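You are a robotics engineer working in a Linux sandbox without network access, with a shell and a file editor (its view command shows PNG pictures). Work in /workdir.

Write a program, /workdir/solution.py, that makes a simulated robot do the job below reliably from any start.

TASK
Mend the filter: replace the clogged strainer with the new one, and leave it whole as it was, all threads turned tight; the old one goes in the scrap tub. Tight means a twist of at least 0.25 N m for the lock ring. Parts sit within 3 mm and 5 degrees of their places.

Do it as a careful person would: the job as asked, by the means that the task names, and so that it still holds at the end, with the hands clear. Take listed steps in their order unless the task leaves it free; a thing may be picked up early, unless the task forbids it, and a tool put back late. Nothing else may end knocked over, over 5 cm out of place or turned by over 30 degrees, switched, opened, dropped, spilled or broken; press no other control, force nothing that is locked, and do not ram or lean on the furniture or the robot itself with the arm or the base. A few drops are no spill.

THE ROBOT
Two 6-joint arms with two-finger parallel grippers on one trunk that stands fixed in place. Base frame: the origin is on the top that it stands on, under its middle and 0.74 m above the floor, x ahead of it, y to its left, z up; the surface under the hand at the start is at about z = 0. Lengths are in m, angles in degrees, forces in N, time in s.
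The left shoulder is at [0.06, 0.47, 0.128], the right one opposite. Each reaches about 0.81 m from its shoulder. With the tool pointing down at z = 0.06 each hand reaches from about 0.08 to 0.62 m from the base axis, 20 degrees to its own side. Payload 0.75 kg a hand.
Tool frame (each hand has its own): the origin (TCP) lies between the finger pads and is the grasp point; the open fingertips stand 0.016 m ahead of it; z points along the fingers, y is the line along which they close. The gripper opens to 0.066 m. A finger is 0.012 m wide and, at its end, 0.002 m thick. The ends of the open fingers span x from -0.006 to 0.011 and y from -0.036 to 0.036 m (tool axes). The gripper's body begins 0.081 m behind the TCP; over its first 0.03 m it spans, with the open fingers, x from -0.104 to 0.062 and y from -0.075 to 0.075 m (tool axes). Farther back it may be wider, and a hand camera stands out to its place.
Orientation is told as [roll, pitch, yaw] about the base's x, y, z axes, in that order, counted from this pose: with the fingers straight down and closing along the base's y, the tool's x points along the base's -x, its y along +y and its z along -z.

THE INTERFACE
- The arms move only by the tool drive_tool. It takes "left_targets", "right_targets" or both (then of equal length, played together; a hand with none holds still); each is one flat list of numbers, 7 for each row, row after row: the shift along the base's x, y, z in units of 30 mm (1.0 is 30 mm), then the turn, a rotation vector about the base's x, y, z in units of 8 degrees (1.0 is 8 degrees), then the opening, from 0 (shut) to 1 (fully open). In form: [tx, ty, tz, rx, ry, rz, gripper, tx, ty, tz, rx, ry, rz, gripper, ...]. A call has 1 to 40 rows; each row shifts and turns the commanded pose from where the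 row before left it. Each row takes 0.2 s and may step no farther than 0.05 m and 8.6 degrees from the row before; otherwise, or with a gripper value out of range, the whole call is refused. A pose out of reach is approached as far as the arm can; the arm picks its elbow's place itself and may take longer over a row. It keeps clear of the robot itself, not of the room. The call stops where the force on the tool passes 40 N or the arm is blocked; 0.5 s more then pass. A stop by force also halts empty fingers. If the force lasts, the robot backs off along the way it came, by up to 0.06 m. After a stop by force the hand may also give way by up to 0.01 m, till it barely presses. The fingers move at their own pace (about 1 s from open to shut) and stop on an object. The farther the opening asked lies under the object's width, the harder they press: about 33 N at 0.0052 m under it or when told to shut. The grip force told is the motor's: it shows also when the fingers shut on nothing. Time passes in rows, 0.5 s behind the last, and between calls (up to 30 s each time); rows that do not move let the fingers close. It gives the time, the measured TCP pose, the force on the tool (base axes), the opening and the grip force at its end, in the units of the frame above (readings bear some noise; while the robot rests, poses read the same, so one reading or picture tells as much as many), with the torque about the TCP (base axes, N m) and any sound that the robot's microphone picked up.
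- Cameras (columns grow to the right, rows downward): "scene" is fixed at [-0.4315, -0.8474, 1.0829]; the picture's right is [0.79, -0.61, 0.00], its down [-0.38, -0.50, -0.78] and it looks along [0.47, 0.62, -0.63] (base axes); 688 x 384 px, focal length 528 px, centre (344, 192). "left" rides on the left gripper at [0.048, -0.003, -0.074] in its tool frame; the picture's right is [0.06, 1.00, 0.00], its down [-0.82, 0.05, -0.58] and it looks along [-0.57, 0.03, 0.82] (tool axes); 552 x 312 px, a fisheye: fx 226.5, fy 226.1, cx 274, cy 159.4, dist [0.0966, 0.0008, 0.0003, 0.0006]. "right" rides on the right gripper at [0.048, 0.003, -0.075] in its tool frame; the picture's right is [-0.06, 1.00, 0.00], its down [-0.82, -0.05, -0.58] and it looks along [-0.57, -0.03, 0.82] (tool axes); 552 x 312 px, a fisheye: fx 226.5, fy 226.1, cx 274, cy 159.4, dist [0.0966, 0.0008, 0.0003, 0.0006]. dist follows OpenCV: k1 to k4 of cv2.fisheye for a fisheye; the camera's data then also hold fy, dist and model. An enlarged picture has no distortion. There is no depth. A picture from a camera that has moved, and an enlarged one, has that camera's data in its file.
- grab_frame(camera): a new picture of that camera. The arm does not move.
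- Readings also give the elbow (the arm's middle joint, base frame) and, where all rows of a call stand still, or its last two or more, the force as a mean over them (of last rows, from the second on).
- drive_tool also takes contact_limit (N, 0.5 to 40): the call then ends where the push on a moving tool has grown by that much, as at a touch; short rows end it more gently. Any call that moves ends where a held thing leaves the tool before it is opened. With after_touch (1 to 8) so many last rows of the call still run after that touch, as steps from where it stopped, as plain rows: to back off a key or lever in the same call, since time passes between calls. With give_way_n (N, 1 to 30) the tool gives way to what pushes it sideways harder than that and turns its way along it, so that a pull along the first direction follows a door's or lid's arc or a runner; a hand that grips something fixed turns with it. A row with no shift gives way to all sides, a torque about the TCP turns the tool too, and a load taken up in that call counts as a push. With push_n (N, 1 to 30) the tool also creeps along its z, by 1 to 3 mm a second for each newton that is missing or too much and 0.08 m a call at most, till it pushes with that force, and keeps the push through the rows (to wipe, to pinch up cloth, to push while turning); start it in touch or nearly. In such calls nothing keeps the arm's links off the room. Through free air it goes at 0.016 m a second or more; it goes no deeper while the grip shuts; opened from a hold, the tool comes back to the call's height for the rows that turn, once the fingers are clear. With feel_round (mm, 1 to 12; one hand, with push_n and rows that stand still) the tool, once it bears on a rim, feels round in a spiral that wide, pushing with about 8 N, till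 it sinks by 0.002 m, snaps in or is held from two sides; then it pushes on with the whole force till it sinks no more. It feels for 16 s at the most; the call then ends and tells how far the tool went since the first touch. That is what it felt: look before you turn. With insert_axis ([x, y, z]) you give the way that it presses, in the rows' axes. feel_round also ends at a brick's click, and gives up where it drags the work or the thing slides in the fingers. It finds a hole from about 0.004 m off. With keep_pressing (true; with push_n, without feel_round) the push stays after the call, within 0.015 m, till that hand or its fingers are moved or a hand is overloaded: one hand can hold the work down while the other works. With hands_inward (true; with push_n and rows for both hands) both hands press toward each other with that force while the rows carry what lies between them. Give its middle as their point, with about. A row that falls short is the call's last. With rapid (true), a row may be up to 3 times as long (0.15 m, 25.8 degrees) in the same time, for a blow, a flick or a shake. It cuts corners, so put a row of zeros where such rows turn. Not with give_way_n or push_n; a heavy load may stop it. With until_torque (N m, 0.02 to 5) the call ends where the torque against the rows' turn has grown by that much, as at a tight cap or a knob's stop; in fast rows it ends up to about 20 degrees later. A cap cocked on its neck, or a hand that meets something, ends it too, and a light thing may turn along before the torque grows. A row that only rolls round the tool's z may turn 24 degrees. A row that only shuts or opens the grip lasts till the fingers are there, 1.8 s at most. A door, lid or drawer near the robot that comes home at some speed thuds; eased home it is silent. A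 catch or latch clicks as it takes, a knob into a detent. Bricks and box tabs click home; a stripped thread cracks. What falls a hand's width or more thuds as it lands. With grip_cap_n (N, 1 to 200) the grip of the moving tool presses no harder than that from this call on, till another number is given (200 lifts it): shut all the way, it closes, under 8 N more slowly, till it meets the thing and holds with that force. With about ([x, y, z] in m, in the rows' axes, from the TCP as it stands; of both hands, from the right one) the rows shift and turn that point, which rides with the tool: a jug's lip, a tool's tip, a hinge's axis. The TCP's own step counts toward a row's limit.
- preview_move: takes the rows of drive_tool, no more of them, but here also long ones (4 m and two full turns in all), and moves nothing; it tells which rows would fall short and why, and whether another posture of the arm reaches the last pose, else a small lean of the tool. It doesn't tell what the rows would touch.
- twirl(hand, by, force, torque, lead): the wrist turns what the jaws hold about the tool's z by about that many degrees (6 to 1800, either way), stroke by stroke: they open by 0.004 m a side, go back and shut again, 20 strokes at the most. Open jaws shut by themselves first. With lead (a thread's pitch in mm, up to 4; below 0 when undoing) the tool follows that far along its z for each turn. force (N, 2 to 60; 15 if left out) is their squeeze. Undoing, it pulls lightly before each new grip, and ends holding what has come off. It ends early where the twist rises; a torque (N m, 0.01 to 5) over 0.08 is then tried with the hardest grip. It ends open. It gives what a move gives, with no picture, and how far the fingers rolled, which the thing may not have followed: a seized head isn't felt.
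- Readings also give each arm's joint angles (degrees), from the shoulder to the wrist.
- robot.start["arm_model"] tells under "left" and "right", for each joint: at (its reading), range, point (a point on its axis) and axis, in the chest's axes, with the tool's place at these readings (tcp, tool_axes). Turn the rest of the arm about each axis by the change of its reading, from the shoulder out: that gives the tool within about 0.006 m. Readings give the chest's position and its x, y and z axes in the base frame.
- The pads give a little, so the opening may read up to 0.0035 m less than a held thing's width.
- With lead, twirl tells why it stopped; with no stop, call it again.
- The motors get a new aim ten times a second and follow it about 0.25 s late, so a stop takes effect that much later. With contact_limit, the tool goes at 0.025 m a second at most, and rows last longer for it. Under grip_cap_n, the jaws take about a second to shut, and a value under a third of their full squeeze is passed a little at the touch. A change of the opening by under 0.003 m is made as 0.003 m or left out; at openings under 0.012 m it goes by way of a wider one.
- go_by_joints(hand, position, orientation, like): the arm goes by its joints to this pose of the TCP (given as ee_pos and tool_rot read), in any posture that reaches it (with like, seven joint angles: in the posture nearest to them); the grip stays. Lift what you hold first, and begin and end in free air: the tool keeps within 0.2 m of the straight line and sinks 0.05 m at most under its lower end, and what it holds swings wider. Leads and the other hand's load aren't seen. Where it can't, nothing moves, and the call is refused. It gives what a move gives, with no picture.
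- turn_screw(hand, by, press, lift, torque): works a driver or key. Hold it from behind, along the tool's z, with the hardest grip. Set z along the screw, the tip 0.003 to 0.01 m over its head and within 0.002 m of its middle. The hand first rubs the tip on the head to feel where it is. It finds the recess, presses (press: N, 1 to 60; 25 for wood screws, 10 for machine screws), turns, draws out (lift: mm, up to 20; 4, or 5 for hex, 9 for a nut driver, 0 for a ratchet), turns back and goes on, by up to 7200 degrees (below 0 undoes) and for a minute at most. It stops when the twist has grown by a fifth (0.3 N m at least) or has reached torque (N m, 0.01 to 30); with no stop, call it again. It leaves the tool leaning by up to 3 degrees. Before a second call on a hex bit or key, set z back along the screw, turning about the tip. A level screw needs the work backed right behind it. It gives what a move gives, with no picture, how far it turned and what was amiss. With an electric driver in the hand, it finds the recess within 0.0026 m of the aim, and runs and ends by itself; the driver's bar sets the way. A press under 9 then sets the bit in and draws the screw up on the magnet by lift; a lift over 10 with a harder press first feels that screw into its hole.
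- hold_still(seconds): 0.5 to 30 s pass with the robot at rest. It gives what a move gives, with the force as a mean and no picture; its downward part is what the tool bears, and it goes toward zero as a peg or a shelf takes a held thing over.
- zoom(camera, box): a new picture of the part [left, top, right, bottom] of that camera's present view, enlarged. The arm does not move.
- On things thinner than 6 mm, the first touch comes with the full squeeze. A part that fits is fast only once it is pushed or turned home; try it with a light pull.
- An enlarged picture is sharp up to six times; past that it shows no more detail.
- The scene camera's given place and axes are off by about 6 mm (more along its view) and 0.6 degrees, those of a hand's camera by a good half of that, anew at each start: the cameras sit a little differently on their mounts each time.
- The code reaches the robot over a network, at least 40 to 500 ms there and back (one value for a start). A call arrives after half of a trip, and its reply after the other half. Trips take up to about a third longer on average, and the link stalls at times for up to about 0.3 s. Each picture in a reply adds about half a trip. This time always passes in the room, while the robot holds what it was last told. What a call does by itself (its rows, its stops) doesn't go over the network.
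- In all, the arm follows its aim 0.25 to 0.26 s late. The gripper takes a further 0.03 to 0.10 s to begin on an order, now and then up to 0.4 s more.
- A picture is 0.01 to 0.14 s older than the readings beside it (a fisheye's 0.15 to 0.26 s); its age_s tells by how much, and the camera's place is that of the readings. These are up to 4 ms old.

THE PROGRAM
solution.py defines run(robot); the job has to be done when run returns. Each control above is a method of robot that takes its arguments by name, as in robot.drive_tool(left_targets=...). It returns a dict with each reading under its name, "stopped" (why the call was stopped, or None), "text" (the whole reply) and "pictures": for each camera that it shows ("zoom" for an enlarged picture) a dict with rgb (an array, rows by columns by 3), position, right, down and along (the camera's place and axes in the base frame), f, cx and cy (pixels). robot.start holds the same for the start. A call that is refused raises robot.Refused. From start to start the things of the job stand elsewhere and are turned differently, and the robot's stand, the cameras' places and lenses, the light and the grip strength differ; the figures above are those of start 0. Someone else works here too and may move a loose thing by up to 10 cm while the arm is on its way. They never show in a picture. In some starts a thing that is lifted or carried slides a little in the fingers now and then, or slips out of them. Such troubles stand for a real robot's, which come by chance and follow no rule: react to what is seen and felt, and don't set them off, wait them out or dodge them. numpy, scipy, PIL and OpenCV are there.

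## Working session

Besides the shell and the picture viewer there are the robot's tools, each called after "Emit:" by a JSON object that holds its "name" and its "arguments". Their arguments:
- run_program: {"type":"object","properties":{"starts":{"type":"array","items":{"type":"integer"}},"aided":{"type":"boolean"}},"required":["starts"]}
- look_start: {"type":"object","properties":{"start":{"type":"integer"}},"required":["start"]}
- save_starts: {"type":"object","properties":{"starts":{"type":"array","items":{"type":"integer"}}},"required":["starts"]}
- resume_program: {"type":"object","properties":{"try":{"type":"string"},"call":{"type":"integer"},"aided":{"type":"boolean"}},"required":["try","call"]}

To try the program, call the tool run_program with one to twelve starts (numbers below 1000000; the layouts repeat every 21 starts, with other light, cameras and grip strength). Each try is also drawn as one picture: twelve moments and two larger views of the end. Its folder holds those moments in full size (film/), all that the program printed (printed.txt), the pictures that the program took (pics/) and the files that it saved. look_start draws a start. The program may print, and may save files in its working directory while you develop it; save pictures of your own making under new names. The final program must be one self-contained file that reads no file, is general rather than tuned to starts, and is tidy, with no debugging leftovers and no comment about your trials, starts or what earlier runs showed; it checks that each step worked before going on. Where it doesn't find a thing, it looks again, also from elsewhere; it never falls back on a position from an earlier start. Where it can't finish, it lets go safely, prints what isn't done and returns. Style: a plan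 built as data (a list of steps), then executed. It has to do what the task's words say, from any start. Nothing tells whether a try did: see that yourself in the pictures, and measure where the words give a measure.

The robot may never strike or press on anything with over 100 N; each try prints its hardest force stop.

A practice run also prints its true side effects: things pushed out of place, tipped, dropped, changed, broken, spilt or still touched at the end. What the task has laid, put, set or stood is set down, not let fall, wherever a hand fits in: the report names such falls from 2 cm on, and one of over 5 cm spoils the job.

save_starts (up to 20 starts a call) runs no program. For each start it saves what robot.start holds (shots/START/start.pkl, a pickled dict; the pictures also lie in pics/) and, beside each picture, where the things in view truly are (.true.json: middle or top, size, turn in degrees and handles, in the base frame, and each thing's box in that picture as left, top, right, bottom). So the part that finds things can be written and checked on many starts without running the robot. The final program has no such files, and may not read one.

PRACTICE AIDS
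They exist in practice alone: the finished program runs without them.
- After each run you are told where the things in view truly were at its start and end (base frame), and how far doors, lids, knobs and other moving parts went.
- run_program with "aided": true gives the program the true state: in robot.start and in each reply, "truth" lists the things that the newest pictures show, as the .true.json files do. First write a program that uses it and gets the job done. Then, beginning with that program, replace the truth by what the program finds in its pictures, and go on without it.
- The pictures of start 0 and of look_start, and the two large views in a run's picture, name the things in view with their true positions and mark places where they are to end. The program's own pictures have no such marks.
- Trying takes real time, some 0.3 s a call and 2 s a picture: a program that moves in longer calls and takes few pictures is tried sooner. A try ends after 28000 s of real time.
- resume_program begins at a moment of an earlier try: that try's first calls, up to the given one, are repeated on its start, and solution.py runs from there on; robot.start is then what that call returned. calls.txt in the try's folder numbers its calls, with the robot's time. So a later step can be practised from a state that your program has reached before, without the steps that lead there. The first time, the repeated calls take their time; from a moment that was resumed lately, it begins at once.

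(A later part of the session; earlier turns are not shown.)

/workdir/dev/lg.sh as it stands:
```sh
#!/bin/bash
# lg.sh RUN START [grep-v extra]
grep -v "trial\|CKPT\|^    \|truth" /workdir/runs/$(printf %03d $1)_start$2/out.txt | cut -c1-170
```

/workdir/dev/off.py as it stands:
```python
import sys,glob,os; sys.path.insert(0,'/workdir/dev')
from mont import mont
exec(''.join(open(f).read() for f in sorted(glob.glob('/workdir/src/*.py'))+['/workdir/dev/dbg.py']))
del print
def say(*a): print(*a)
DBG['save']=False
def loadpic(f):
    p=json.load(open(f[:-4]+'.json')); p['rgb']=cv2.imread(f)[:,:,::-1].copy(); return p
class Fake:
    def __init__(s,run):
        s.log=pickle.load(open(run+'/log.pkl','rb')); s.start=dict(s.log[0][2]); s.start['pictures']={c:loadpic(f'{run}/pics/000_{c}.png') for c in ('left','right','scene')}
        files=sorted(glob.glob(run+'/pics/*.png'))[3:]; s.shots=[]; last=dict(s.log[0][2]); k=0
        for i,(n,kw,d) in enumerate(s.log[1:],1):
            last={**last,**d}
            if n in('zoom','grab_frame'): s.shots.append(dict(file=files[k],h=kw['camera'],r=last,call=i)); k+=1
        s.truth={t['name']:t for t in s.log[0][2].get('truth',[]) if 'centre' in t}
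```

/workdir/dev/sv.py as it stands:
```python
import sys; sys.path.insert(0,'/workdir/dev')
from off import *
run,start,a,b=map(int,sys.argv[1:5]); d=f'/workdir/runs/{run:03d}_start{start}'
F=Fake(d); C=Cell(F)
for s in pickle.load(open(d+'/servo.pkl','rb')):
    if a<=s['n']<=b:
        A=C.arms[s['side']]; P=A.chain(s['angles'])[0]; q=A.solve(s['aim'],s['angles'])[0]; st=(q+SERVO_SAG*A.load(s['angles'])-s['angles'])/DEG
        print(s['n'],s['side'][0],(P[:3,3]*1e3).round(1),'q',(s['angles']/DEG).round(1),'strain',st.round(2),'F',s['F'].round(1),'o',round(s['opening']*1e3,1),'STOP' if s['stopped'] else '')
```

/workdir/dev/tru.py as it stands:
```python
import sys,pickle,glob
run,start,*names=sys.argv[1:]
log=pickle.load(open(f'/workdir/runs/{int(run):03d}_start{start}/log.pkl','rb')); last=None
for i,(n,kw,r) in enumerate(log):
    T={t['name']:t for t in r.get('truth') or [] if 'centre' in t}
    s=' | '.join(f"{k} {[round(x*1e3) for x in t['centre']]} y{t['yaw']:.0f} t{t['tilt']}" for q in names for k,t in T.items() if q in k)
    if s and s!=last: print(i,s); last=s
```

```bash
cd /workdir && dev/lg.sh 21 5 | head -150
```

```text
== 0 find the things call 0
  fit1 c2 R finger 0.99  [0. 0. 0.] [0. 0.] 0.1s
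  fit2 c5 R board 0.99  [-4.8 -0.7  0.5] [ 2.8 -1. ] 0.2s
  fit7 c5 R board 0.96  [-0.   0.1 -0.2] [0.5 0.1] 0.1s
  fit8 c8 R new strainer 0.93  [ 5.1  2.8 -3.1] [ 0.1 -0.3] 0.2s
  fit9 c11 L finger 0.99  [ 0. -0. -0.] [0. 0.] 0.1s
  fit10 c14 L canister 0.77  [-1.6 -5.8 -2.3] [ 1.9 -0.7] 0.7s
  fit11 c17 L tub 1.00  [-2.7 -0.1 -0.6] [ 0.7 -0.1] 0.2s
== 1 undo the ring and take off the lid with the magnet call 18
  fit12 c21 R canister 0.86  [-1.   9.  -1.5] [-0.1  0. ] 0.6s
  fit13 c23 R canister 0.82  [0.  0.2 0.1] [-0.  0.] 0.5s
  fit14 c25 R canister 0.81  [ 0.   1.2 -0.2] [-0. -0.] 0.5s
  fit15 c27 R canister 0.86  [ 0.1 -1.2  0.1] [-0.1  0. ] 0.5s
  fit16 c32 R canister 0.82  [ 0.2  0.3 -0.3] [0. 0.] 0.5s
[35] reached right p [278.2  87.1  85.7] miss [ 1.3 -0.7 -0.5] [-0.1  0.6 -0.4] F [ 1.2  2.4 -2.7] T [0.03 0.02 0.02] o 66.0
  fit17 c39 L canister 0.76  [-1.9  1.3 -0.4] [-0.1 -0. ] 0.7s
  fit18 c41 L canister 0.75  [ 0.1 -0.5  0.4] [0. 0.] 0.6s
  fit19 c45 L canister 0.69  [-0.2 -0.3 -0.1] [ 0. -0.] 1.6s
[48] reached left p [279.4  92.7 125.8] miss [-0.2  0.6  1.7] [ 0.1  0.1 -0.1] F [-1.1  1.2 -2.2] T [ 0.02  0.03 -0.05] o 66.0
  fit20 c50 L canister 0.72  [-0.1 -0.5  0.1] [0. 0.] 0.9s
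[51] gripped, ring 102.1 left p [278.9  92.1 122.9] miss [-0.3  0.2 -1.2] [-0.2 -0.1  0.2] F [ 0.5 -0.8  4.3] T [ 0.08  0.11 -0.01] o 58.8
[52] turned 140 left p [278.7  92.1 124.1] miss [-0.2  0.1  0.1] [-0.3 -0.3 -0.1] F [ 2.3 -4.7 -1.6] T [-0.06 -0.21 -0.07] o 58.8
  fit21 c55 L canister 0.69  [-1.6 -0.7  0.1] [ 0.  -0.1] 1.8s
[58] gripped, ring 103.2 left p [279.1  91.2 124.8] miss [-0.1  0.2 -0.4] [ 0.1  0.1 -0. ] F [ 0.2  0.  -1. ] T [-0.18  0.03  0.02] o 58.2
[59] turned 140 left p [280.4  92.1 126.1] miss [1.3 0.9 0.2] [ 0.  -0.1 -0.3] F [-1.1  1.  -1.9] T [ 0.15 -0.34 -0.07] o 58.2
  fit22 c62 L canister 0.72  [-0.2  0.1 -0.1] [0. 0.] 1.7s
[65] gripped, ring 104.2 left p [278.3  91.9 125.3] miss [-1.1  1.  -0.8] [ 0.3  0.3 -0.3] F [ 1.2 -3.3  0.1] T [-0.01  0.07 -0.11] o 57.9
[66] turned 140 left p [278.8  90.1 126.4] miss [ 0.5 -1.8 -0.1] [-0.7 -0.3 -0.3] F [ 1.6 -2.9 -4.1] T [-0.07 -0.23 -0.07] o 57.9
  fit23 c69 L canister 0.70  [ 0.4 -0.2 -0. ] [0.  0.1] 1.6s
[71] gripped, ring 105.3 left p [279.2  90.7 127.7] miss [-0.3 -0.2  0.5] [-0.3 -0.1 -0.1] F [ 1.4 -4.8 -0. ] T [-0.1  -0.05  0.08] o 58.8
[72] turned 140 left p [278.6  92.3 129. ] miss [-0.6  1.6  0.1] [-0.2 -0.  -0.3] F [ 1.9 -2.1 -2.9] T [ 0.04 -0.06 -0.09] o 58.8
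  fit24 c75 L canister 0.67  [ 0.7 -0.3 -0. ] [-0.  0.] 1.8s
[76] gripped, ring 106.4 left p [279.2  90.4 128.1] miss [ 0.1 -0.7 -0.3] [ 0.3 -0.1 -0.3] F [-0.7  2.3  2.6] T [0.18 0.16 0.06] o 58.8
[77] turned 139 left p [279.9  91.1 129.3] miss [0.7 0.7 0. ] [-0.1  0.1 -0.6] F [ 0.4  0.2 -0.5] T [ 0.19  0.1  -0.1 ] o 58.8
  fit25 c80 L canister 0.68  [-1.   0.2 -0.2] [-0.1 -0. ] 1.7s
[83] gripped, ring 107.7 left p [279.5  90.9 129.1] miss [ 0.   0.4 -0.6] [ 0.3  0.2 -0.2] F [-2.2  3.5 -0.3] T [-0.01 -0.07 -0.07] o 58.2
[84] turned 140 left p [279.8  90.6 130.7] miss [ 0.3 -0.3  0.4] [-0.4  0.3 -0.1] F [ 0.7 -3.1 -4. ] T [-0.14 -0.28 -0.09] o 58.5
  fit26 c87 L canister 0.71  [ 0.5 -0.2  0. ] [0.  0.1] 1.7s
[90] gripped, ring 108.8 left p [278.8  91.2 130.9] miss [-0.4  0.6  0.1] [-0.  -0.2  0.3] F [0.2 1.1 2. ] T [-0.15  0.09 -0.08] o 57.9
[91] turned 140 left p [278.7  90.7 132.2] miss [-0.1 -0.5  0.2] [-0.6 -0.1 -0.1] F [ 3.1 -4.4 -2.1] T [ 0.2   0.05 -0.1 ] o 57.9
  fit27 c94 L canister 0.69  [ 0.1 -0.1 -0.1] [0. 0.] 1.7s
[95] gripped, ring 110.0 left p [279.3  90.1 131.6] miss [ 0.  -0.5 -0.4] [ 0.3 -0.   0.1] F [-1.2  3.   1.7] T [0.07 0.32 0.06] o 58.2
[96] turned 140 left p [280.4  89.4 137.6] miss [ 1.1 -0.7  4.8] [-0.9 -0.5 -0.4] F [-0.1 -0.6 -1.2] T [ 0.07 -0.02 -0.05] o 58.2
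  fit28 c99 L canister 0.69  [ 0.   0.2 -0.2] [-0.1  0.1] 1.5s
[102] gripped, ring 110.6 left p [279.5  90.3 134. ] miss [-0.  -0.   1.4] [ 0.1 -0.  -0.3] F [-0.2 -1.   4.5] T [0.05 0.06 0.02] o 58.2
   # 103 drive_tool stopped in row 19 (left hand): the held thing left the tool; the commanded pose is now the measured one ['stopped in row 19 (left hand): the held thin
[103] turned 99 left p [253.   71.8 141.8] miss [-26.4 -18.6   6.7] [ -3.2   0.2 -41. ] F [-0.4 -0.9  0.3] T [0.07 0.03 0.03] o 0.0
!! 104 Trying to undo the ring and take off the lid with the magnet: the left arm was stopped: stopped in row 19 (left hand): the held thing left the tool; the commanded 
   # 110 drive_tool None ['heard: pop']
   # 111 drive_tool None ['heard: snap']
   # 112 drive_tool None ["right hand out of reach, approached as far as the arm can: row 19 (row 19: the arm can't take that pose from this posture; short by 0.013 m and
  fit29 c114 L canister 0.17 FAIL [0. 0. 0.] [0. 0.] 1.5s
  fit30 c116 L canister 0.78  [-1.   2.7 -0.2] [0.  0.1] 0.6s
  fit31 c118 L tub 0.82  [-1.  -0.2 -0.1] [ 0.  -0.1] 0.1s
   # 120 drive_tool None ["right hand out of reach, approached as far as the arm can: row 1 (row 1: the arm can't take that pose from this posture; short by 0.01 m and 1.
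  fit32 c121 R board 0.00 FAIL [0. 0. 0.] [0. 0.] 0.0s
   # 123 drive_tool None ["right hand out of reach, approached as far as the arm can: row 1 (row 1: the arm can't take that pose from this posture; short by 0.011 m and 2
   # 125 drive_tool None ["right hand out of reach, approached as far as the arm can: row 1 (row 1: the arm can't take that pose from this posture; short by 0.012 m and 2
   # 127 drive_tool None ["right hand out of reach, approached as far as the arm can: row 1 (row 1: the arm can't take that pose from this posture; short by 0.01 m and 3.
   # 129 drive_tool None ["right hand out of reach, approached as far as the arm can: row 1 (row 1: the arm can't take that pose from this posture; short by 0.016 m and 4
   # 131 drive_tool stopped in row 12 (right hand): the force on the tool passed its limit at 41 N (the readings are from after the stop); the commanded pose is now the m
!! 131 Trying to undo the ring and take off the lid with the magnet: the right arm was stopped: stopped in row 12 (right hand): the force on the tool passed its limit at 
   # 132 hold_still None ['stops so far: 1, the hardest at 41 N']
   # 133 drive_tool None ['stops so far: 1, the hardest at 41 N']
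   # 134 drive_tool None ['stops so far: 1, the hardest at 41 N']
   # 135 hold_still None ['stops so far: 1, the hardest at 41 N']
   # 136 drive_tool None ['stops so far: 1, the hardest at 41 N']
   # 137 drive_tool None ['stops so far: 1, the hardest at 41 N']
   # 138 drive_tool None ['stops so far: 1, the hardest at 41 N']
  fit33 c139 L canister 0.78  [-1.2 -0.6 -1. ] [ 0.  -0.1] 0.6s
   # 140 drive_tool None ['stops so far: 1, the hardest at 41 N']
  fit34 c141 L tub 0.78  [ 1.4  0.2 -0. ] [-0.   0.1] 0.1s
   # 142 drive_tool None ['stops so far: 1, the hardest at 41 N']
   # 143 drive_tool None ['stops so far: 1, the hardest at 41 N']
  fit35 c145 R board 1.00  [-1.7 -3.  -0.3] [0.7 0. ] 0.1s
  fit40 c145 R board 0.96  [ 0. -0. -0.] [-0. -0.] 0.1s
   # 146 drive_tool None ['stops so far: 1, the hardest at 41 N']
  fit41 c147 R new strainer 0.93  [-0.4 -0.2 -0.4] [-0.  -0.1] 0.1s
   # 148 drive_tool None ['stops so far: 1, the hardest at 41 N']
   # 149 drive_tool None ['stops so far: 1, the hardest at 41 N']
   # 150 drive_tool None ['stops so far: 1, the hardest at 41 N']
   # 151 drive_tool None ['stops so far: 1, the hardest at 41 N']
  fit42 c152 R canister 0.64  [-0.5  1.3 -0.2] [-0.  -0.1] 1.3s
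   # 153 drive_tool None ['stops so far: 1, the hardest at 41 N']
  fit43 c154 R canister 0.63  [-0.1 -0.  -0.1] [-0.  0.] 1.3s
   # 155 drive_tool None ['stops so far: 1, the hardest at 41 N']
  fit44 c156 R canister 0.67  [-0.1  0.1  0.5] [-0. -0.] 1.4s
   # 157 drive_tool None ['stops so far: 1, the hardest at 41 N']
  fit45 c158 R canister 0.69  [-0.1  0.4  0.1] [0. 0.] 1.3s
   # 159 drive_tool None ['stops so far: 1, the hardest at 41 N']
   # 160 drive_tool None ['stops so far: 1, the hardest at 41 N']
   # 161 drive_tool None ['stops so far: 1, the hardest at 41 N']
   # 162 drive_tool None ['stops so far: 1, the hardest at 41 N']
  fit46 c163 R canister 0.71  [ 0.1 -0.2 -0.2] [-0. -0.] 1.4s
   # 164 drive_tool None ['stops so far: 1, the hardest at 41 N']
   # 165 drive_tool None ['stops so far: 1, the hardest at 41 N']
   # 166 drive_tool None ['stops so far: 1, the hardest at 41 N']
[166] reached right p [273.3  62.7  87.9] miss [-0.1  0.9  1.7] [ 0.1 -0.1  0.1] F [-0.6 -0.3 -3.1] T [ 0.03 -0.02  0.01] o 66.0
   # 167 drive_tool None ['stops so far: 1, the hardest at 41 N']
   # 168 drive_tool None ['stops so far: 1, the hardest at 41 N']
   # 169 drive_tool None ['stops so far: 1, the hardest at 41 N']
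  fit47 c170 L canister 0.65  [ 0.2  0.9 -0.4] [-0.   0.3] 2.0s
   # 171 drive_tool None ['stops so far: 1, the hardest at 41 N']
  fit48 c172 L canister 0.62  [ 0.5 -0.1 -0. ] [-0.1  0.1] 1.9s
   # 173 drive_tool None ['stops so far: 1, the hardest at 41 N']
  fit49 c174 L canister 0.61  [ 0.6 -0.1  0.4] [-0.   0.1] 1.8s
   # 175 drive_tool None ['stops so far: 1, the hardest at 41 N']
   # 176 drive_tool None ['stops so far: 1, the hardest at 41 N']
[176] reached left p [275.7  66.9 131.1] miss [-0.5  0.3 -0.8] [-0.  -0.1 -0.2] F [ 2.4 -3.9 -1.1] T [-0.04  0.01 -0.02] o 66.0
   # 177 drive_tool None ['stops so far: 1, the hardest at 41 N']
  fit50 c178 L canister 0.63  [-0.4  0.2 -0.2] [-0.   0.1] 1.6s
   # 179 drive_tool None ['stops so far: 1, the hardest at 41 N']
   # 180 drive_tool None ['stops so far: 1, the hardest at 41 N']
[180] gripped, ring 109.9 left p [277.   65.5 132.5] miss [ 0.5 -0.6  0.6] [-0.1  0.2  0.6] F [-0.3 -0.8 -0.5] T [ 0.    0.11 -0.06] o 57.9
   # 181 drive_tool None ['stops so far: 1, the hardest at 41 N']
[181] turned 140 left p [277.5  68.5 134.2] miss [0.5 3.1 0.5] [-0.1  1.3  0.5] F [ 1.9 -1.6 -0.3] T [ 0.06  0.04 -0.03] o 57.9
   # 182 drive_tool None ['stops so far: 1, the hardest at 41 N']
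   # 183 drive_tool None ['stops so far: 1, the hardest at 41 N']
  fit51 c184 L canister 0.66  [ 1.2 -0.3 -0.5] [-0.1  0.4] 1.6s
   # 185 drive_tool None ['stops so far: 1, the hardest at 41 N']
[185] gripped, ring 110.4 left p [276.5  65.6 132.3] miss [-0.  -0.4 -0.1] [-0.4 -0.2 -0.1] F [ 0.8 -1.1  2.1] T [ 0.02 -0.08  0.06] o 58.5
   # 186 drive_tool None ['stops so far: 1, the hardest at 41 N']
[186] turned 140 left p [277.1  68.1 133.9] miss [0.6 2.5 0.4] [0.2 1.2 0.1] F [ 1.3 -2.6 -0.2] T [ 0.11  0.01 -0.06] o 58.5
   # 187 drive_tool None ['stops so far: 1, the hardest at 41 N']
   # 188 drive_tool None ['stops so far: 1, the hardest at 41 N']
  fit52 c189 L canister 0.67  [ 0.9  0.2 -0.3] [-0.1  0.2] 1.8s
   # 190 drive_tool None ['stops so far: 1, the hardest at 41 N']
   # 191 drive_tool None ['stops so far: 1, the hardest at 41 N']
   # 192 drive_tool None ['stops so far: 1, the hardest at 41 N']
[192] gripped, ring 110.9 left p [275.7  67.3 133.5] miss [-0.8  1.   0.6] [-0.   0.  -0.3] F [ 2.9 -4.6  0.3] T [ 0.04 -0.01  0.05] o 58.8
   # 193 drive_tool None ['stops so far: 1, the hardest at 41 N']
[193] turned 140 left p [276.7  67.7 135.8] miss [1.  0.4 1.2] [-0.6  0.9 -0.1] F [ 3.2 -5.2  1.1] T [ 0.05 -0.04 -0.07] o 58.8
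   # 194 drive_tool None ['stops so far: 1, the hardest at 41 N']
   # 195 drive_tool None ['stops so far: 1, the hardest at 41 N']
   # 196 drive_tool None ['stops so far: 1, the hardest at 41 N']
   # 197 drive_tool None ['stops so far: 1, the hardest at 41 N']
   # 198 drive_tool None ['stops so far: 1, the hardest at 41 N']
   # 199 drive_tool None ['stops so far: 1, the hardest at 41 N']
   # 200 drive_tool None ['stops so far: 1, the hardest at 41 N']
   # 201 drive_tool None ['stops so far: 1, the hardest at 41 N']
  fit53 c202 R canister 0.74  [-3.1  2.9  1. ] [-0.3 -0.3] 0.5s
  fit54 c202 R lid 0.76  [-0.1 -0.   0.1] [ 0. -0.] 0.3s
   # 203 drive_tool None ['stops so far: 1, the hardest at 41 N']
  fit55 c204 R canister 0.72  [ 0.   0.3 -0.3] [-0.  0.] 1.4s
  fit56 c204 R lid 0.75  [ 0.  -0.  -0.1] [0. 0.] 0.3s
   # 205 drive_tool None ['stops so far: 1, the hardest at 41 N']
  fit57 c206 R canister 0.71  [ 0.3 -0.2 -0.1] [-0. -0.] 1.4s
  fit58 c206 R lid 0.73  [ 0.  0. -0.] [-0. -0.] 0.3s
[206] reached right p [275.   64.2 155.8] miss [-0.5 -0.1  0.3] [-0.1  0.  -0. ] F [-1.8 -4.7  0.1] T [-0.04  0.07  0.  ] o 60.9
   # 207 drive_tool None ['stops so far: 1, the hardest at 41 N']
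```

```bash
cd /workdir && cat > dev/lg.sh <<'E'
#!/bin/bash
# lg.sh RUN START
grep -v "trial\|CKPT\|^     \|truth\|None \['stops so far[^']*'\]$" /workdir/runs/$(printf %03d $1)_start$2/out.txt | cut -c1-${3:-170}
E
sed -i "s/extra=\[l for l in r\['text'\].split('\\\\n') if not l.startswith((/extra=[l for l in r['text'].split('\\\\n') if not l.strip().startswith((/" dev/dbg.py; grep -n "extra=" dev/dbg.py; dev/lg.sh 21 5 | sed -n '125,260p'; python3 dev/sv.py 21 5 95 133; python3 dev/tru.py 21 5 canister ring magnet lid | sed -n 1,60p
```

```text
22:            extra=[l for l in r['text'].split('\n') if not l.strip().startswith(('stops so far','stopped in','left_','right_','time_s','chest','head','left joints','right joints'))]
  fit84 c251 R board 0.74  [ 0.3  0.8 -0.3] [-0.2  0.1] 0.2s
[251] hover [-0.1 -4.9 10.7] right p [ 335.5 -165.5  184.4]  F [1.8 3.  0.2] T [-0.02  0.06  0.05] o 24.0
  fit85 c256 R sheath 0.85  [-0. -0. -0.] [-0. -0.] 0.1s
  fit86 c256 R board 0.68  [-0.2  0.2  0.1] [0. 0.] 0.8s
[256] hover [-1.7 -0.6 -0.6] right p [ 334.5 -161.4  173.2]  F [-0.4 -1.  -2.9] T [ 0.06 -0.04 -0.05] o 24.0
  fit87 c260 R sheath 0.83  [-0.  0.  0.] [-0. -0.] 0.1s
  fit88 c260 R board 0.70  [-0.1 -0.  -0. ] [0. 0.] 0.8s
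[260] hover [ 0.2 -0.  -0.7] right p [ 335.9 -160.9  173. ]  F [ 1.6  0.6 -2.1] T [ 0.05 -0.04 -0.01] o 24.0
  fit89 c262 R sheath 0.86  [ 0.1 -0.  -0.1] [0.  0.1] 0.1s
  fit90 c262 R board 0.67  [ 0.1  0.2 -0.1] [0. 0.] 0.8s
[262] rise 38 [-1.  -1.5 -2.9] right p [ 335.  -161.7  157.8]  F [ 0.4 -0.5  1.7] T [-0.03 -0.01 -0.07] o 24.0
  fit91 c265 R sheath 0.83  [-0. -0.  0.] [ 0. -0.] 0.1s
  fit92 c265 R board 0.70  [ 0.1 -0.1 -0. ] [0. 0.] 0.9s
[265] rise 20 [-1.  -1.3 -2.7] right p [ 335.1 -161.6  140. ]  F [-1.   0.9  1.8] T [-0.03  0.07 -0.01] o 24.0
  fit93 c268 R sheath 0.84  [-0.1 -0.   0.1] [ 0. -0.] 0.1s
  fit94 c268 R board 0.75  [ 0.1 -0.1  0. ] [-0.  0.] 0.2s
[268] rise 8 [ 0.3 -0.6 -2.4] right p [ 335.8 -161.3  128.3]  F [-0.3  1.2  2. ] T [-0.04  0.02  0.  ] o 24.0
  fit95 c271 R sheath 0.80  [ 0.4 -0.  -0.3] [0.  0.3] 0.1s
  fit96 c271 R board 0.72  [-0.1  0.1  0.2] [-0. -0.] 0.2s
[271] rise 2 [-0.8  0.7 -0.6] right p [ 335.5 -160.5  124. ]  F [-0.8 -0.1  1.6] T [ 0.03 -0.02 -0.02] o 24.0
  fit97 c275 R board 0.84  [ 0.1  0.3 -0.1] [-0.1  0. ] 0.3s
  fit98 c275 R sheath 0.90  [-0.   0.  -0.1] [-0. -0.] 0.1s
== 3 lay the clogged strainer in the tub call 275
   # 276 drive_tool None ["left hand out of reach, approached as far as the arm can: row 22 (row 22: the arm can't take that pose from this posture; short by 0.006 m and 
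  fit99 c278 L canister 0.71  [ 2.3  0.3 -0.7] [0.1 0.2] 0.5s
  fit100 c278 L old strainer 0.85  [ 0.2 -0.4  0.1] [-0.   0.2] 0.1s
   # 279 drive_tool None ["left hand out of reach, approached as far as the arm can: row 1 (row 1: the arm can't take that pose from this posture; short by 0.015 m and 5.
  fit101 c280 L canister 0.71  [0.1 0.2 0.1] [ 0. -0.] 0.4s
  fit102 c280 L old strainer 0.82  [ 0.1 -0.2  0.1] [0.  0.1] 0.1s
   # 281 drive_tool None ["left hand out of reach, approached as far as the arm can: row 1 (row 1: the arm can't take that pose from this posture; short by 0.003 m and 1.
  fit103 c282 L canister 0.69  [ 0.4 -0.4 -0.5] [-0.   0.1] 0.4s
  fit104 c282 L old strainer 0.84  [ 0.  -0.1  0.1] [0. 0.] 0.1s
   # 283 drive_tool stopped in row 15 (left hand): the arm was blocked (upper arm on something outside); the commanded pose is now the measured one ['the left upper arm l
!! 283 Trying to lay the clogged strainer in the tub: the left arm was stopped: stopped in row 15 (left hand): the arm was blocked (upper arm on something outside); the c
   # 284 hold_still None ['the left upper arm leant on something, up to 5 N', 'hardest press of base, trunk or arm so far: 34 N', 'stops so far: 2, the hardest at 41 N']
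   # 285 drive_tool None ['hardest press of base, trunk or arm so far: 34 N', 'stops so far: 2, the hardest at 41 N']
   # 286 drive_tool None ['hardest press of base, trunk or arm so far: 34 N', 'stops so far: 2, the hardest at 41 N']
   # 287 hold_still None ['hardest press of base, trunk or arm so far: 34 N', 'stops so far: 2, the hardest at 41 N']
   # 288 drive_tool None ['hardest press of base, trunk or arm so far: 34 N', 'stops so far: 2, the hardest at 41 N']
   # 289 drive_tool None ['hardest press of base, trunk or arm so far: 34 N', 'stops so far: 2, the hardest at 41 N']
   # 290 drive_tool None ['hardest press of base, trunk or arm so far: 34 N', 'stops so far: 2, the hardest at 41 N']
  fit105 c291 L canister 0.70  [-0.1  1.8 -0.1] [-0. -0.] 0.6s
   # 292 drive_tool None ['hardest press of base, trunk or arm so far: 34 N', 'stops so far: 2, the hardest at 41 N']
  fit106 c293 L tub 0.91  [ 0.2 -0.2 -0.1] [-0.  0.] 0.1s
   # 294 drive_tool None ['hardest press of base, trunk or arm so far: 34 N', 'stops so far: 2, the hardest at 41 N']
   # 295 drive_tool None ['hardest press of base, trunk or arm so far: 34 N', 'stops so far: 2, the hardest at 41 N']
  fit107 c296 R board 0.85  [-0.4 -0.  -0. ] [-0. -0.] 0.3s
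   # 297 drive_tool None ['hardest press of base, trunk or arm so far: 34 N', 'stops so far: 2, the hardest at 41 N']
  fit108 c298 R new strainer 0.93  [-0.2 -0.4  0.1] [ 0.1 -0. ] 0.1s
   # 299 drive_tool None ['hardest press of base, trunk or arm so far: 34 N', 'stops so far: 2, the hardest at 41 N']
   # 300 drive_tool None ['hardest press of base, trunk or arm so far: 34 N', 'stops so far: 2, the hardest at 41 N']
   # 301 drive_tool None ['hardest press of base, trunk or arm so far: 34 N', 'stops so far: 2, the hardest at 41 N']
  fit109 c302 L canister 0.73  [-0.9 -0.1 -0.9] [ 0.1 -0.2] 0.1s
  fit110 c302 L old strainer 0.84  [-0.2  0.1  0. ] [-0.   0.1] 0.1s
   # 303 drive_tool None ['hardest press of base, trunk or arm so far: 34 N', 'stops so far: 2, the hardest at 41 N']
  fit111 c304 L canister 0.71  [-0.   0.3 -0.2] [-0.  0.] 0.4s
  fit112 c304 L old strainer 0.80  [-0.1  0.1  0.2] [-0.   0.1] 0.1s
   # 305 drive_tool None ['hardest press of base, trunk or arm so far: 34 N', 'stops so far: 2, the hardest at 41 N']
  fit113 c306 L canister 0.75  [-0.  -0.4  0.2] [0. 0.] 0.1s
  fit114 c306 L old strainer 0.95  [-0.2  0.   0.3] [0.  0.1] 0.1s
   # 307 drive_tool None ['hardest press of base, trunk or arm so far: 34 N', 'stops so far: 2, the hardest at 41 N']
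  fit115 c308 L canister 0.73  [0.1 0.1 0.2] [ 0. -0.] 0.1s
  fit116 c308 L old strainer 0.96  [-0.2 -0.   0.3] [0.  0.1] 0.1s
   # 309 drive_tool None ['hardest press of base, trunk or arm so far: 34 N', 'stops so far: 2, the hardest at 41 N']
   # 310 drive_tool None ['hardest press of base, trunk or arm so far: 34 N', 'stops so far: 2, the hardest at 41 N']
   # 311 drive_tool None ['hardest press of base, trunk or arm so far: 34 N', 'stops so far: 2, the hardest at 41 N']
   # 312 drive_tool None ['hardest press of base, trunk or arm so far: 34 N', 'stops so far: 2, the hardest at 41 N']
  fit117 c313 L canister 0.76  [-0.2  0.1  0.3] [-0.  -0.1] 0.1s
  fit118 c313 L old strainer 0.98  [-0.2  0.   0. ] [-0.  0.] 0.1s
[313] reached left p [272.   69.7 130.5] miss [ 0.2 -0.1 -0.9] [ 0.  0. -0.] F [-2.9  2.3  1.5] T [-0.02 -0.04  0.01] o 54.9
   # 314 drive_tool None ['hardest press of base, trunk or arm so far: 34 N', 'stops so far: 2, the hardest at 41 N']
   # 315 drive_tool None ['hardest press of base, trunk or arm so far: 34 N', 'stops so far: 2, the hardest at 41 N']
   # 316 drive_tool None ['hardest press of base, trunk or arm so far: 34 N', 'stops so far: 2, the hardest at 41 N']
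   # 317 drive_tool None ['hardest press of base, trunk or arm so far: 34 N', 'stops so far: 2, the hardest at 41 N']
  fit119 c318 L old strainer 0.94  [-0.3 -0.5  0.3] [ 0.  -0.1] 0.1s
  fit120 c318 L tub 0.41 FAIL [0. 0. 0.] [0. 0.] 0.3s
!! 318 Trying to lay the clogged strainer in the tub: the old strainer is not seen over the tub
   # 319 hold_still None ['hardest press of base, trunk or arm so far: 34 N', 'stops so far: 2, the hardest at 41 N']
   # 320 drive_tool None ['hardest press of base, trunk or arm so far: 34 N', 'stops so far: 2, the hardest at 41 N']
   # 321 hold_still None ['hardest press of base, trunk or arm so far: 34 N', 'stops so far: 2, the hardest at 41 N']
   # 322 drive_tool None ['hardest press of base, trunk or arm so far: 34 N', 'stops so far: 2, the hardest at 41 N']
   # 323 drive_tool None ['hardest press of base, trunk or arm so far: 34 N', 'stops so far: 2, the hardest at 41 N']
   # 324 drive_tool None ['hardest press of base, trunk or arm so far: 34 N', 'stops so far: 2, the hardest at 41 N']
  fit121 c325 L canister 0.61  [ 0.1  0.2 -0.3] [ 0.1 -0.1] 0.4s
   # 326 drive_tool None ['hardest press of base, trunk or arm so far: 34 N', 'stops so far: 2, the hardest at 41 N']
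  fit122 c327 L tub 0.89  [0.7 0.4 0.1] [0. 0.] 0.1s
   # 328 drive_tool None ['hardest press of base, trunk or arm so far: 34 N', 'stops so far: 2, the hardest at 41 N']
   # 329 drive_tool None ['hardest press of base, trunk or arm so far: 34 N', 'stops so far: 2, the hardest at 41 N']
  fit123 c330 R board 0.87  [ 0.4 -0.6  0.1] [0.1 0.1] 0.3s
   # 331 drive_tool None ['hardest press of base, trunk or arm so far: 34 N', 'stops so far: 2, the hardest at 41 N']
  fit124 c332 R new strainer 0.92  [-0.4  0.1 -0.2] [ 0.  -0.1] 0.1s
   # 333 drive_tool None ['hardest press of base, trunk or arm so far: 34 N', 'stops so far: 2, the hardest at 41 N']
   # 334 drive_tool None ['hardest press of base, trunk or arm so far: 34 N', 'stops so far: 2, the hardest at 41 N']
  fit125 c335 L old strainer 0.93  [-0.1  0.   0. ] [-0.   0.1] 0.1s
  fit126 c335 L tub 0.51  [0.9 1.3 0.3] [-0.1  0. ] 0.3s
[335] hover [-4.3  2.6  9.7] left p [272.2 268.4  94.5]  F [ 0.4 -0.2  0.8] T [0.02 0.02 0.05] o 35.1
   # 336 drive_tool None ['hardest press of base, trunk or arm so far: 34 N', 'stops so far: 2, the hardest at 41 N']
   # 337 drive_tool None ['hardest press of base, trunk or arm so far: 34 N', 'stops so far: 2, the hardest at 41 N']
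   # 338 drive_tool None ['hardest press of base, trunk or arm so far: 34 N', 'stops so far: 2, the hardest at 41 N']
   # 339 drive_tool None ['hardest press of base, trunk or arm so far: 34 N', 'stops so far: 2, the hardest at 41 N']
  fit127 c340 L old strainer 0.93  [-0.  -0.  -0.1] [0.  0.1] 0.1s
  fit128 c340 L tub 0.52  [-0.  -0.1 -0. ] [ 0. -0.] 0.3s
[340] hover [0.8 0.4 0.2] left p [276.7 266.1  86.3]  F [-2.   2.3  0.2] T [ 0.06  0.   -0.02] o 35.1
   # 341 drive_tool None ['hardest press of base, trunk or arm so far: 34 N', 'stops so far: 2, the hardest at 41 N']
  fit129 c342 L old strainer 0.93  [ 0.  -0.   0.1] [-0.  -0.1] 0.1s
  fit130 c342 L tub 0.56  [-0.1  0.2  0. ] [ 0. -0.] 0.3s
[342] rise 43 [-2.1  1.9 -1.9] left p [274.  267.5  70.9]  F [ 0.8 -0.8  1.4] T [-0.03  0.03 -0.04] o 35.1
   # 343 drive_tool None ['hardest press of base, trunk or arm so far: 34 N', 'stops so far: 2, the hardest at 41 N']
   # 344 drive_tool None ['hardest press of base, trunk or arm so far: 34 N', 'stops so far: 2, the hardest at 41 N']
  fit131 c345 L old strainer 0.84  [-0.2  0.   1.2] [-0.  -0.6] 0.1s
  fit132 c345 L tub 0.59  [0.3 0.3 0.1] [-0. -0.] 0.3s
[345] rise 20 [-2.6  3.1 -1.9] left p [274.4 269.2  48.3]  F [-0.3  0.8  0.2] T [-0.04 -0.04 -0.04] o 35.1
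   # 346 drive_tool None ['hardest press of base, trunk or arm so far: 34 N', 'stops so far: 2, the hardest at 41 N']
   # 347 drive_tool None ['hardest press of base, trunk or arm so far: 34 N', 'stops so far: 2, the hardest at 41 N']
  fit133 c348 L old strainer 0.82  [-0.1 -0.1  0.7] [ 0.  -0.3] 0.1s
  fit134 c348 L tub 0.52  [-0.3 -0.  -0.1] [-0. -0.] 0.3s
[348] rise 8 [-2.2  2.7 -0.9] left p [274.6 268.6  37.3]  F [1.4 0.  0.9] T [ 0.01 -0.01  0.02] o 35.1
   # 349 drive_tool None ['hardest press of base, trunk or arm so far: 34 N', 'stops so far: 2, the hardest at 41 N']
   # 350 drive_tool None ['hardest press of base, trunk or arm so far: 34 N', 'stops so far: 2, the hardest at 41 N']
  fit135 c351 L old strainer 0.82  [-0.3 -0.1  0. ] [ 0.  -0.1] 0.1s
  fit136 c351 L tub 0.52  [-0.   0.1  0. ] [ 0. -0.] 0.3s
[351] rise 2 [-1.   1.  -0.3] left p [275.5 267.   31.9]  F [ 1.1 -0.2  1.2] T [-0.01  0.06 -0.03] o 35.1
   # 352 drive_tool None ['hardest press of base, trunk or arm so far: 34 N', 'stops so far: 2, the hardest at 41 N']
   # 353 drive_tool None ['hardest press of base, trunk or arm so far: 34 N', 'stops so far: 2, the hardest at 41 N']
   # 354 drive_tool None ['hardest press of base, trunk or arm so far: 34 N', 'stops so far: 2, the hardest at 41 N']
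  fit137 c355 L tub 0.90  [-0.1  0.   0.1] [ 0. -0.] 0.3s
  fit138 c355 L old strainer 0.91  [-0.1  0.   0.4] [-0.  -0.1] 0.1s
   # 356 drive_tool None ['hardest press of base, trunk or arm so far: 34 N', 'stops so far: 2, the hardest at 41 N']
== 4 put the new strainer in call 356
   # 357 drive_tool None ['hardest press of base, trunk or arm so far: 34 N', 'stops so far: 2, the hardest at 41 N']
   # 358 drive_tool None ['hardest press of base, trunk or arm so far: 34 N', 'stops so far: 2, the hardest at 41 N']
  fit139 c359 R new strainer 0.96  [ 0.5 -0.8  0.4] [0.1 0. ] 0.1s
   # 360 drive_tool None ['hardest press of base, trunk or arm so far: 34 N', 'stops so far: 2, the hardest at 41 N']
  fit140 c361 R new strainer 0.96  [ 0.3 -0.5  0.1] [ 0. -0.] 0.1s
   # 362 drive_tool None ['hardest press of base, trunk or arm so far: 34 N', 'stops so far: 2, the hardest at 41 N']
  fit141 c363 R new strainer 0.96  [-0.6 -0.1 -0.1] [ 0. -0.] 0.1s
95 l [278.2  86.1 133.3] q [59.5 17.4 84.8  1.9 77.4  2.2] strain [ 0.26  0.36 -0.13  0.17 -0.41 -0.48] F [-1.2  3.   1.7] o 58.2 
96 l [279.3  85.4 139.3] q [ 59.5  16.7  84.7   1.9  77.  141.7] strain [ 0.41 -0.41 -0.46 -0.01  0.12  0.61] F [-0.1 -0.6 -1.2] o 58.2 
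97 l [279.3  84.4 139.5] q [ 59.6  16.8  84.6   1.9  77.  141.8] strain [ 0.33 -0.47 -0.33  0.01  0.2   0.53] F [ 1.1 -1.3 -1.1] o 66.0 
98 l [278.4  88.1 130.6] q [59.4 17.4 85.3  1.9 77.1  2.1] strain [-0.23  0.31  0.36  0.18 -0.21 -0.61] F [-0.5  0.2  1.7] o 66.0 
100 l [278.5  85.1 138.3] q [59.6 16.9 84.6  1.9 77.3  1.9] strain [ 0.27 -0.68 -0.25  0.22 -0.1  -0.43] F [ 1.6 -1.  -0.9] o 66.0 
101 l [277.5  85.5 136. ] q [59.6 17.2 84.5  2.  77.6  1.8] strain [-0.37  0.38  0.78  0.1  -0.32 -0.34] F [ 0.9 -1.   2.1] o 66.0 
102 l [278.2  86.3 135.8] q [59.5 17.3 84.6  1.9 77.7  1.8] strain [-0.28  0.36  0.76  0.19 -0.39 -0.28] F [-0.2 -1.   4.5] o 58.2 
103 l [251.7  67.8 143.9] q [ 62.5  16.3  84.6   4.6  76.5 103.2] strain [-3.38 -0.27  0.86 -2.3   0.75 38.45] F [-0.4 -0.9  0.3] o 0.0 STOP
104 l [252.1  68.2 143.8] q [ 62.6  16.4  84.4   4.3  76.7 103.2] strain [-0.05 -0.09  0.13  0.28 -0.21 -0.01] F [-0.3  0.7 -0. ] o 66.0 
105 l [252.1  68.1 143.8] q [ 62.6  16.4  84.4   4.3  76.7 103.2] strain [-0.05 -0.1   0.15  0.28 -0.22 -0.01] F [-0.1  0.   0.1] o 66.0 
106 l [252.1  68.1 143.8] q [ 62.6  16.4  84.4   4.3  76.7 103.2] strain [-0.05 -0.1   0.15  0.28 -0.22 -0.01] F [-0.3  0.3  0.2] o 66.0 
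107 l [279.3  89.3 183.6] q [59.2 14.7 79.2  1.9 84.3  2.3] strain [-0.37 -0.43 -0.99  0.3   0.91 -0.46] F [-0.1 -0.6 -1.7] o 66.0 
108 l [195.  366.4 300.1] q [ 37.7 -25.  101.8  -0.2 117.4  -8.7] strain [-0.83 -0.01 -0.36  0.27  0.88 -0.34] F [ 0.4 -2.5  1.9] o 66.0 
109 r [263.2  89.8  93.2] q [ 66.4  33.7 108.8 -14.3 -49.4  10.3] strain [ 0.24 -0.39  0.58 -1.03 -0.59  0.38] F [-0.1 -0.5 -0.3] o 54.6 
110 r [263.2  89.8  92.9] q [ 66.4  33.7 108.8 -14.3 -49.5  10.3] strain [ 0.24 -0.43  0.58 -1.04 -0.56  0.42] F [ 0.3 -0.8 -0.3] o 66.0 
111 r [248.2  38.6  92.5] q [ 65.2  28.1 121.4 -14.9 -56.5   9.4] strain [-0.14 -1.34  1.01 -0.99 -0.64  0.15] F [ 1.   3.5 -2.8] o 66.0 
112 r [382.1 -45.8 194.9] q [ 52.9   5.3 112.3   7.7  -1.6 -17.4] strain [-24.14 -19.61 -19.58 -14.54 115.3    6.9 ] F [-1.3  1.1 -2.9] o 66.0 
113 l [198.5 208.5 300. ] q [ 61.5  -1.3  78.9   1.1 116.9  -3.7] strain [ 0.08  0.84 -1.36  0.47  0.71  0.24] F [-0.9  3.5 -2.5] o 66.0 
117 l [198.6 206.9 300.6] q [ 61.5  -1.   78.5   1.2 117.   -3.7] strain [ 0.21  0.81 -1.42  0.52  0.89  0.28] F [-1.5  3.6 -2.3] o 66.0 
119 l [196.  365.  303.1] q [ 37.7 -24.6 100.9   0.  117.9  -8.4] strain [-0.93 -0.17  0.    0.32  0.5  -0.5 ] F [ 1.2 -1.   2.5] o 66.0 
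120 r [382.5 -47.7 200.6] q [ 52.7   4.6 112.1  12.9  -0.9 -22.4] strain [-26.34 -26.5  -51.2  148.77 127.02 197.4 ] F [ 1.   1.4 -1.6] o 66.0 
123 r [382.4 -48.  201.7] q [ 52.7   4.5 112.1  19.5  -0.8 -28.9] strain [ 122.27  -16.9   -78.26   13.38  -10.07 -146.09] F [ 1.   2.  -1.4] o 66.0 
125 r [382.4 -48.  201.9] q [ 52.7   4.5 112.   10.6  -0.7 -20. ] strain [  -9.92  -53.22 -100.32  110.98 -100.75 -106.61] F [ 2.2  1.3 -1.8] o 66.0 
127 r [382.4 -48.  202.1] q [ 52.7   4.4 112.   21.5  -0.8 -30.9] strain [ -3.99 -92.81 -56.81  16.16 126.91 205.91] F [ 0.7  1.8 -1.5] o 66.0 
129 r [382.1 -47.9 203. ] q [ 52.7   4.3 112.   19.9  -0.7 -29.5] strain [-153.09   24.9   -20.69 -116.47   38.27  -40.33] F [ 1.2  2.7 -1.3] o 66.0 
131 r [469.6  31.2  75.5] q [ 40.6  53.4  84.5 -38.3 -66.9 -10.9] strain [-161.82  -21.7    45.09  -81.01    1.42  -30.23] F [ 4.   3.7 -0.5] o 66.0 STOP
132 l [195.7 366.4 302.4] q [ 37.4 -24.8 101.2  -0.1 117.8  -8.7] strain [-0.71 -0.   -0.28  0.4   0.51 -0.25] F [-0.1  0.  -0.2] o 66.0 
133 l [195.7 366.4 302.4] q [ 37.4 -24.8 101.2  -0.1 117.8  -8.7] strain [-0.71 -0.   -0.28  0.4   0.51 -0.25] F [-0.  -0.3  0.2] o 66.0 
0 filter canister [281, 90, 58] y-99 t0 | lock ring [281, 90, 112] y-99 t0 | red magnet [281, 90, 111] y-99 t0 | filter lid [281, 90, 136] y-99 t0
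36 filter canister [281, 89, 58] y-99 t0 | lock ring [281, 89, 112] y-99 t0 | red magnet [281, 89, 111] y-99 t0 | filter lid [281, 89, 136] y-99 t0
42 filter canister [280, 89, 58] y-99 t0 | lock ring [280, 89, 112] y-99 t0 | red magnet [280, 89, 111] y-99 t0 | filter lid [280, 89, 136] y-99 t0
52 filter canister [280, 88, 58] y-98 t0 | lock ring [280, 89, 114] y41 t0 | red magnet [280, 89, 111] y-98 t0 | filter lid [280, 89, 136] y-98 t0
54 filter canister [280, 88, 58] y-98 t0 | lock ring [280, 88, 113] y41 t0 | red magnet [280, 88, 111] y-98 t0 | filter lid [280, 88, 136] y-98 t0
58 filter canister [280, 88, 58] y-98 t0 | lock ring [280, 88, 114] y41 t0 | red magnet [280, 88, 111] y-98 t0 | filter lid [280, 88, 136] y-98 t0
59 filter canister [281, 88, 58] y-99 t1 | lock ring [282, 87, 115] y-179 t1 | red magnet [282, 87, 111] y-99 t1 | filter lid [282, 87, 136] y-99 t1
60 filter canister [281, 88, 58] y-98 t0 | lock ring [281, 87, 115] y-179 t0 | red magnet [281, 88, 111] y-98 t0 | filter lid [281, 87, 136] y-98 t0
61 filter canister [281, 88, 58] y-98 t0 | lock ring [281, 88, 115] y-178 t0 | red magnet [281, 88, 111] y-98 t0 | filter lid [281, 88, 136] y-98 t0
63 filter canister [280, 88, 58] y-98 t0 | lock ring [280, 88, 115] y-178 t0 | red magnet [280, 88, 111] y-98 t0 | filter lid [280, 88, 136] y-98 t0
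66 filter canister [280, 88, 58] y-98 t0 | lock ring [280, 88, 116] y-39 t0 | red magnet [280, 88, 111] y-98 t0 | filter lid [280, 88, 136] y-98 t0
72 filter canister [280, 88, 58] y-98 t0 | lock ring [280, 88, 117] y101 t0 | red magnet [280, 88, 111] y-98 t0 | filter lid [280, 88, 136] y-98 t0
77 filter canister [281, 87, 58] y-98 t0 | lock ring [281, 87, 118] y-120 t0 | red magnet [281, 87, 111] y-98 t0 | filter lid [281, 87, 136] y-98 t0
79 filter canister [280, 87, 58] y-98 t0 | lock ring [280, 87, 118] y-120 t0 | red magnet [280, 87, 111] y-98 t0 | filter lid [280, 87, 136] y-98 t0
84 filter canister [281, 87, 58] y-98 t0 | lock ring [281, 87, 119] y21 t0 | red magnet [281, 87, 111] y-98 t0 | filter lid [281, 87, 136] y-98 t0
85 filter canister [280, 87, 58] y-98 t0 | lock ring [280, 87, 119] y21 t0 | red magnet [280, 87, 111] y-98 t0 | filter lid [280, 87, 136] y-98 t0
91 filter canister [280, 87, 58] y-98 t0 | lock ring [280, 88, 120] y161 t0 | red magnet [280, 88, 111] y-98 t0 | filter lid [280, 88, 136] y-98 t0
93 filter canister [280, 87, 58] y-98 t0 | lock ring [280, 87, 120] y161 t0 | red magnet [280, 87, 111] y-98 t0 | filter lid [280, 87, 136] y-98 t0
96 filter canister [280, 87, 58] y-98 t0 | lock ring [281, 85, 126] y-60 t1 | red magnet [281, 86, 111] y-97 t0 | filter lid [281, 86, 136] y-97 t0
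97 filter canister [280, 87, 58] y-98 t0 | lock ring [280, 87, 121] y-50 t0 | red magnet [280, 87, 111] y-95 t0 | filter lid [280, 87, 136] y-95 t0
103 filter canister [281, 78, 63] y-70 t9 | lock ring [284, 87, 125] y-64 t9 | red magnet [283, 86, 116] y-87 t11 | filter lid [284, 90, 140] y-87 t11
104 filter canister [281, 78, 63] y-70 t9 | lock ring [284, 87, 125] y-62 t9 | red magnet [284, 86, 115] y-85 t9 | filter lid [285, 90, 139] y-85 t9
107 filter canister [281, 78, 62] y-70 t8 | lock ring [284, 86, 125] y-62 t8 | red magnet [284, 85, 115] y-89 t8 | filter lid [286, 88, 139] y-89 t8
108 filter canister [281, 78, 62] y-70 t8 | lock ring [284, 86, 125] y-62 t8 | red magnet [284, 85, 115] y-89 t8 | filter lid [285, 88, 139] y-89 t8
110 filter canister [279, 64, 58] y-69 t0 | lock ring [279, 64, 121] y-60 t0 | red magnet [279, 63, 111] y-88 t0 | filter lid [279, 63, 136] y-88 t0
167 filter canister [278, 64, 58] y-69 t0 | lock ring [278, 64, 121] y-60 t0 | red magnet [279, 63, 111] y-88 t0 | filter lid [278, 63, 136] y-88 t0
177 filter canister [278, 64, 58] y-69 t0 | lock ring [278, 64, 121] y-60 t0 | red magnet [278, 63, 111] y-88 t0 | filter lid [278, 63, 136] y-88 t0
180 filter canister [278, 64, 58] y-69 t0 | lock ring [278, 64, 121] y-60 t0 | red magnet [279, 63, 111] y-88 t0 | filter lid [279, 63, 136] y-89 t0
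181 filter canister [278, 64, 58] y-69 t0 | lock ring [279, 64, 123] y80 t1 | red magnet [279, 63, 111] y-88 t0 | filter lid [279, 63, 136] y-89 t0
182 filter canister [278, 64, 58] y-69 t0 | lock ring [279, 64, 121] y81 t0 | red magnet [279, 63, 111] y-88 t0 | filter lid [279, 63, 136] y-89 t0
183 filter canister [278, 64, 58] y-69 t0 | lock ring [278, 64, 121] y80 t0 | red magnet [279, 63, 111] y-88 t0 | filter lid [278, 63, 136] y-88 t0
185 filter canister [278, 64, 58] y-69 t0 | lock ring [278, 64, 121] y80 t0 | red magnet [278, 63, 111] y-88 t0 | filter lid [278, 64, 136] y-88 t0
186 filter canister [278, 64, 58] y-69 t0 | lock ring [278, 64, 123] y-140 t1 | red magnet [278, 63, 111] y-88 t0 | filter lid [278, 64, 136] y-88 t0
187 filter canister [278, 64, 58] y-69 t0 | lock ring [278, 64, 121] y-140 t0 | red magnet [278, 63, 111] y-88 t0 | filter lid [278, 64, 136] y-88 t0
188 filter canister [278, 64, 58] y-69 t0 | lock ring [278, 64, 121] y-140 t0 | red magnet [278, 64, 111] y-88 t0 | filter lid [278, 64, 136] y-88 t0
192 filter canister [278, 64, 58] y-69 t0 | lock ring [277, 64, 121] y-141 t0 | red magnet [278, 64, 111] y-88 t0 | filter lid [278, 64, 136] y-88 t0
193 filter canister [277, 64, 58] y-69 t0 | lock ring [278, 65, 124] y-1 t1 | red magnet [278, 64, 111] y-87 t0 | filter lid [278, 65, 136] y-87 t0
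194 filter canister [277, 64, 58] y-69 t0 | lock ring [278, 65, 121] y-14 t0 | red magnet [278, 64, 111] y-87 t0 | filter lid [278, 65, 136] y-87 t0
207 filter canister [277, 64, 58] y-69 t0 | lock ring [277, 65, 121] y-14 t0 | red magnet [278, 65, 111] y-87 t0 | filter lid [278, 65, 136] y-87 t0
208 filter canister [277, 64, 58] y-69 t0 | lock ring [277, 65, 144] y-15 t0 | red magnet [277, 66, 143] y-87 t0 | filter lid [277, 66, 167] y-87 t0
209 filter canister [277, 64, 58] y-69 t0 | lock ring [278, 65, 144] y-15 t0 | red magnet [278, 65, 143] y-87 t0 | filter lid [278, 66, 168] y-87 t0
210 filter canister [277, 64, 58] y-69 t0 | lock ring [277, 65, 221] y-14 t0 | red magnet [276, 65, 220] y-86 t0 | filter lid [276, 65, 245] y-87 t0
211 filter canister [277, 64, 58] y-69 t0 | lock ring [357, -280, 131] y-66 t0 | red magnet [358, -279, 130] y-138 t0 | filter lid [358, -279, 155] y-139 t0
213 filter canister [277, 64, 58] y-69 t0 | lock ring [359, -280, 116] y-66 t1 | red magnet [359, -279, 115] y-139 t1 | filter lid [360, -279, 139] y-139 t1
214 filter canister [277, 64, 58] y-69 t0 | lock ring [360, -280, 121] y-66 t0 | red magnet [360, -280, 120] y-139 t0 | filter lid [360, -279, 144] y-139 t0
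215 filter canister [277, 64, 58] y-69 t0 | lock ring [361, -279, 120] y-66 t0 | red magnet [361, -279, 119] y-138 t0 | filter lid [361, -278, 143] y-138 t0
216 filter canister [277, 64, 58] y-69 t0 | lock ring [361, -278, 122] y-66 t0 | red magnet [362, -278, 120] y-138 t0 | filter lid [362, -278, 145] y-138 t0
218 filter canister [277, 64, 58] y-69 t0 | lock ring [359, -280, 105] y-66 t0 | red magnet [359, -279, 103] y-138 t0 | filter lid [360, -279, 128] y-139 t0
220 filter canister [277, 64, 58] y-69 t0 | lock ring [361, -278, 111] y-67 t1 | red magnet [361, -278, 110] y-139 t1 | filter lid [362, -278, 134] y-139 t1
221 filter canister [277, 64, 58] y-69 t0 | lock ring [359, -279, 89] y-66 t1 | red magnet [359, -279, 88] y-138 t1 | filter lid [360, -278, 112] y-138 t1
222 filter canister [277, 64, 58] y-69 t0 | lock ring [359, -279, 89] y-66 t1 | red magnet [360, -278, 88] y-138 t1 | filter lid [360, -278, 112] y-138 t1
223 filter canister [277, 64, 58] y-69 t0 | lock ring [361, -279, 91] y-66 t1 | red magnet [361, -279, 90] y-138 t1 | filter lid [361, -279, 114] y-139 t1
224 filter canister [277, 64, 58] y-69 t0 | lock ring [360, -279, 78] y-66 t1 | red magnet [360, -278, 77] y-138 t1 | filter lid [360, -278, 102] y-138 t1
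225 filter canister [277, 64, 58] y-69 t0 | lock ring [360, -279, 78] y-66 t1 | red magnet [360, -278, 77] y-138 t1 | filter lid [360, -278, 101] y-138 t1
226 filter canister [277, 64, 58] y-69 t0 | lock ring [361, -278, 80] y-66 t1 | red magnet [361, -277, 79] y-138 t1 | filter lid [361, -277, 103] y-138 t1
227 filter canister [277, 64, 58] y-69 t0 | lock ring [360, -278, 72] y-66 t1 | red magnet [360, -278, 70] y-138 t1 | filter lid [360, -277, 95] y-138 t1
229 filter canister [277, 64, 58] y-69 t0 | lock ring [361, -277, 71] y-66 t0 | red magnet [361, -277, 70] y-138 t0 | filter lid [361, -277, 95] y-138 t0
230 filter canister [277, 64, 58] y-69 t0 | lock ring [360, -277, 71] y-66 t0 | red magnet [360, -277, 70] y-138 t0 | filter lid [361, -276, 95] y-138 t0
235 filter canister [277, 64, 58] y-69 t0 | lock ring [360, -277, 71] y-66 t0 | magnet sheath [277, 64, 95] y-66 t0 | red magnet [360, -277, 70] y-138 t0 | filter lid [361, -276, 95] y-138 t0
247 filter canister [277, 64, 58] y-69 t0 | lock ring [360, -277, 71] y-66 t0 | magnet sheath [276, 64, 95] y-66 t0 | red magnet [360, -277, 70] y-138 t0 | filter lid [361, -276, 95] y-138 t0
```

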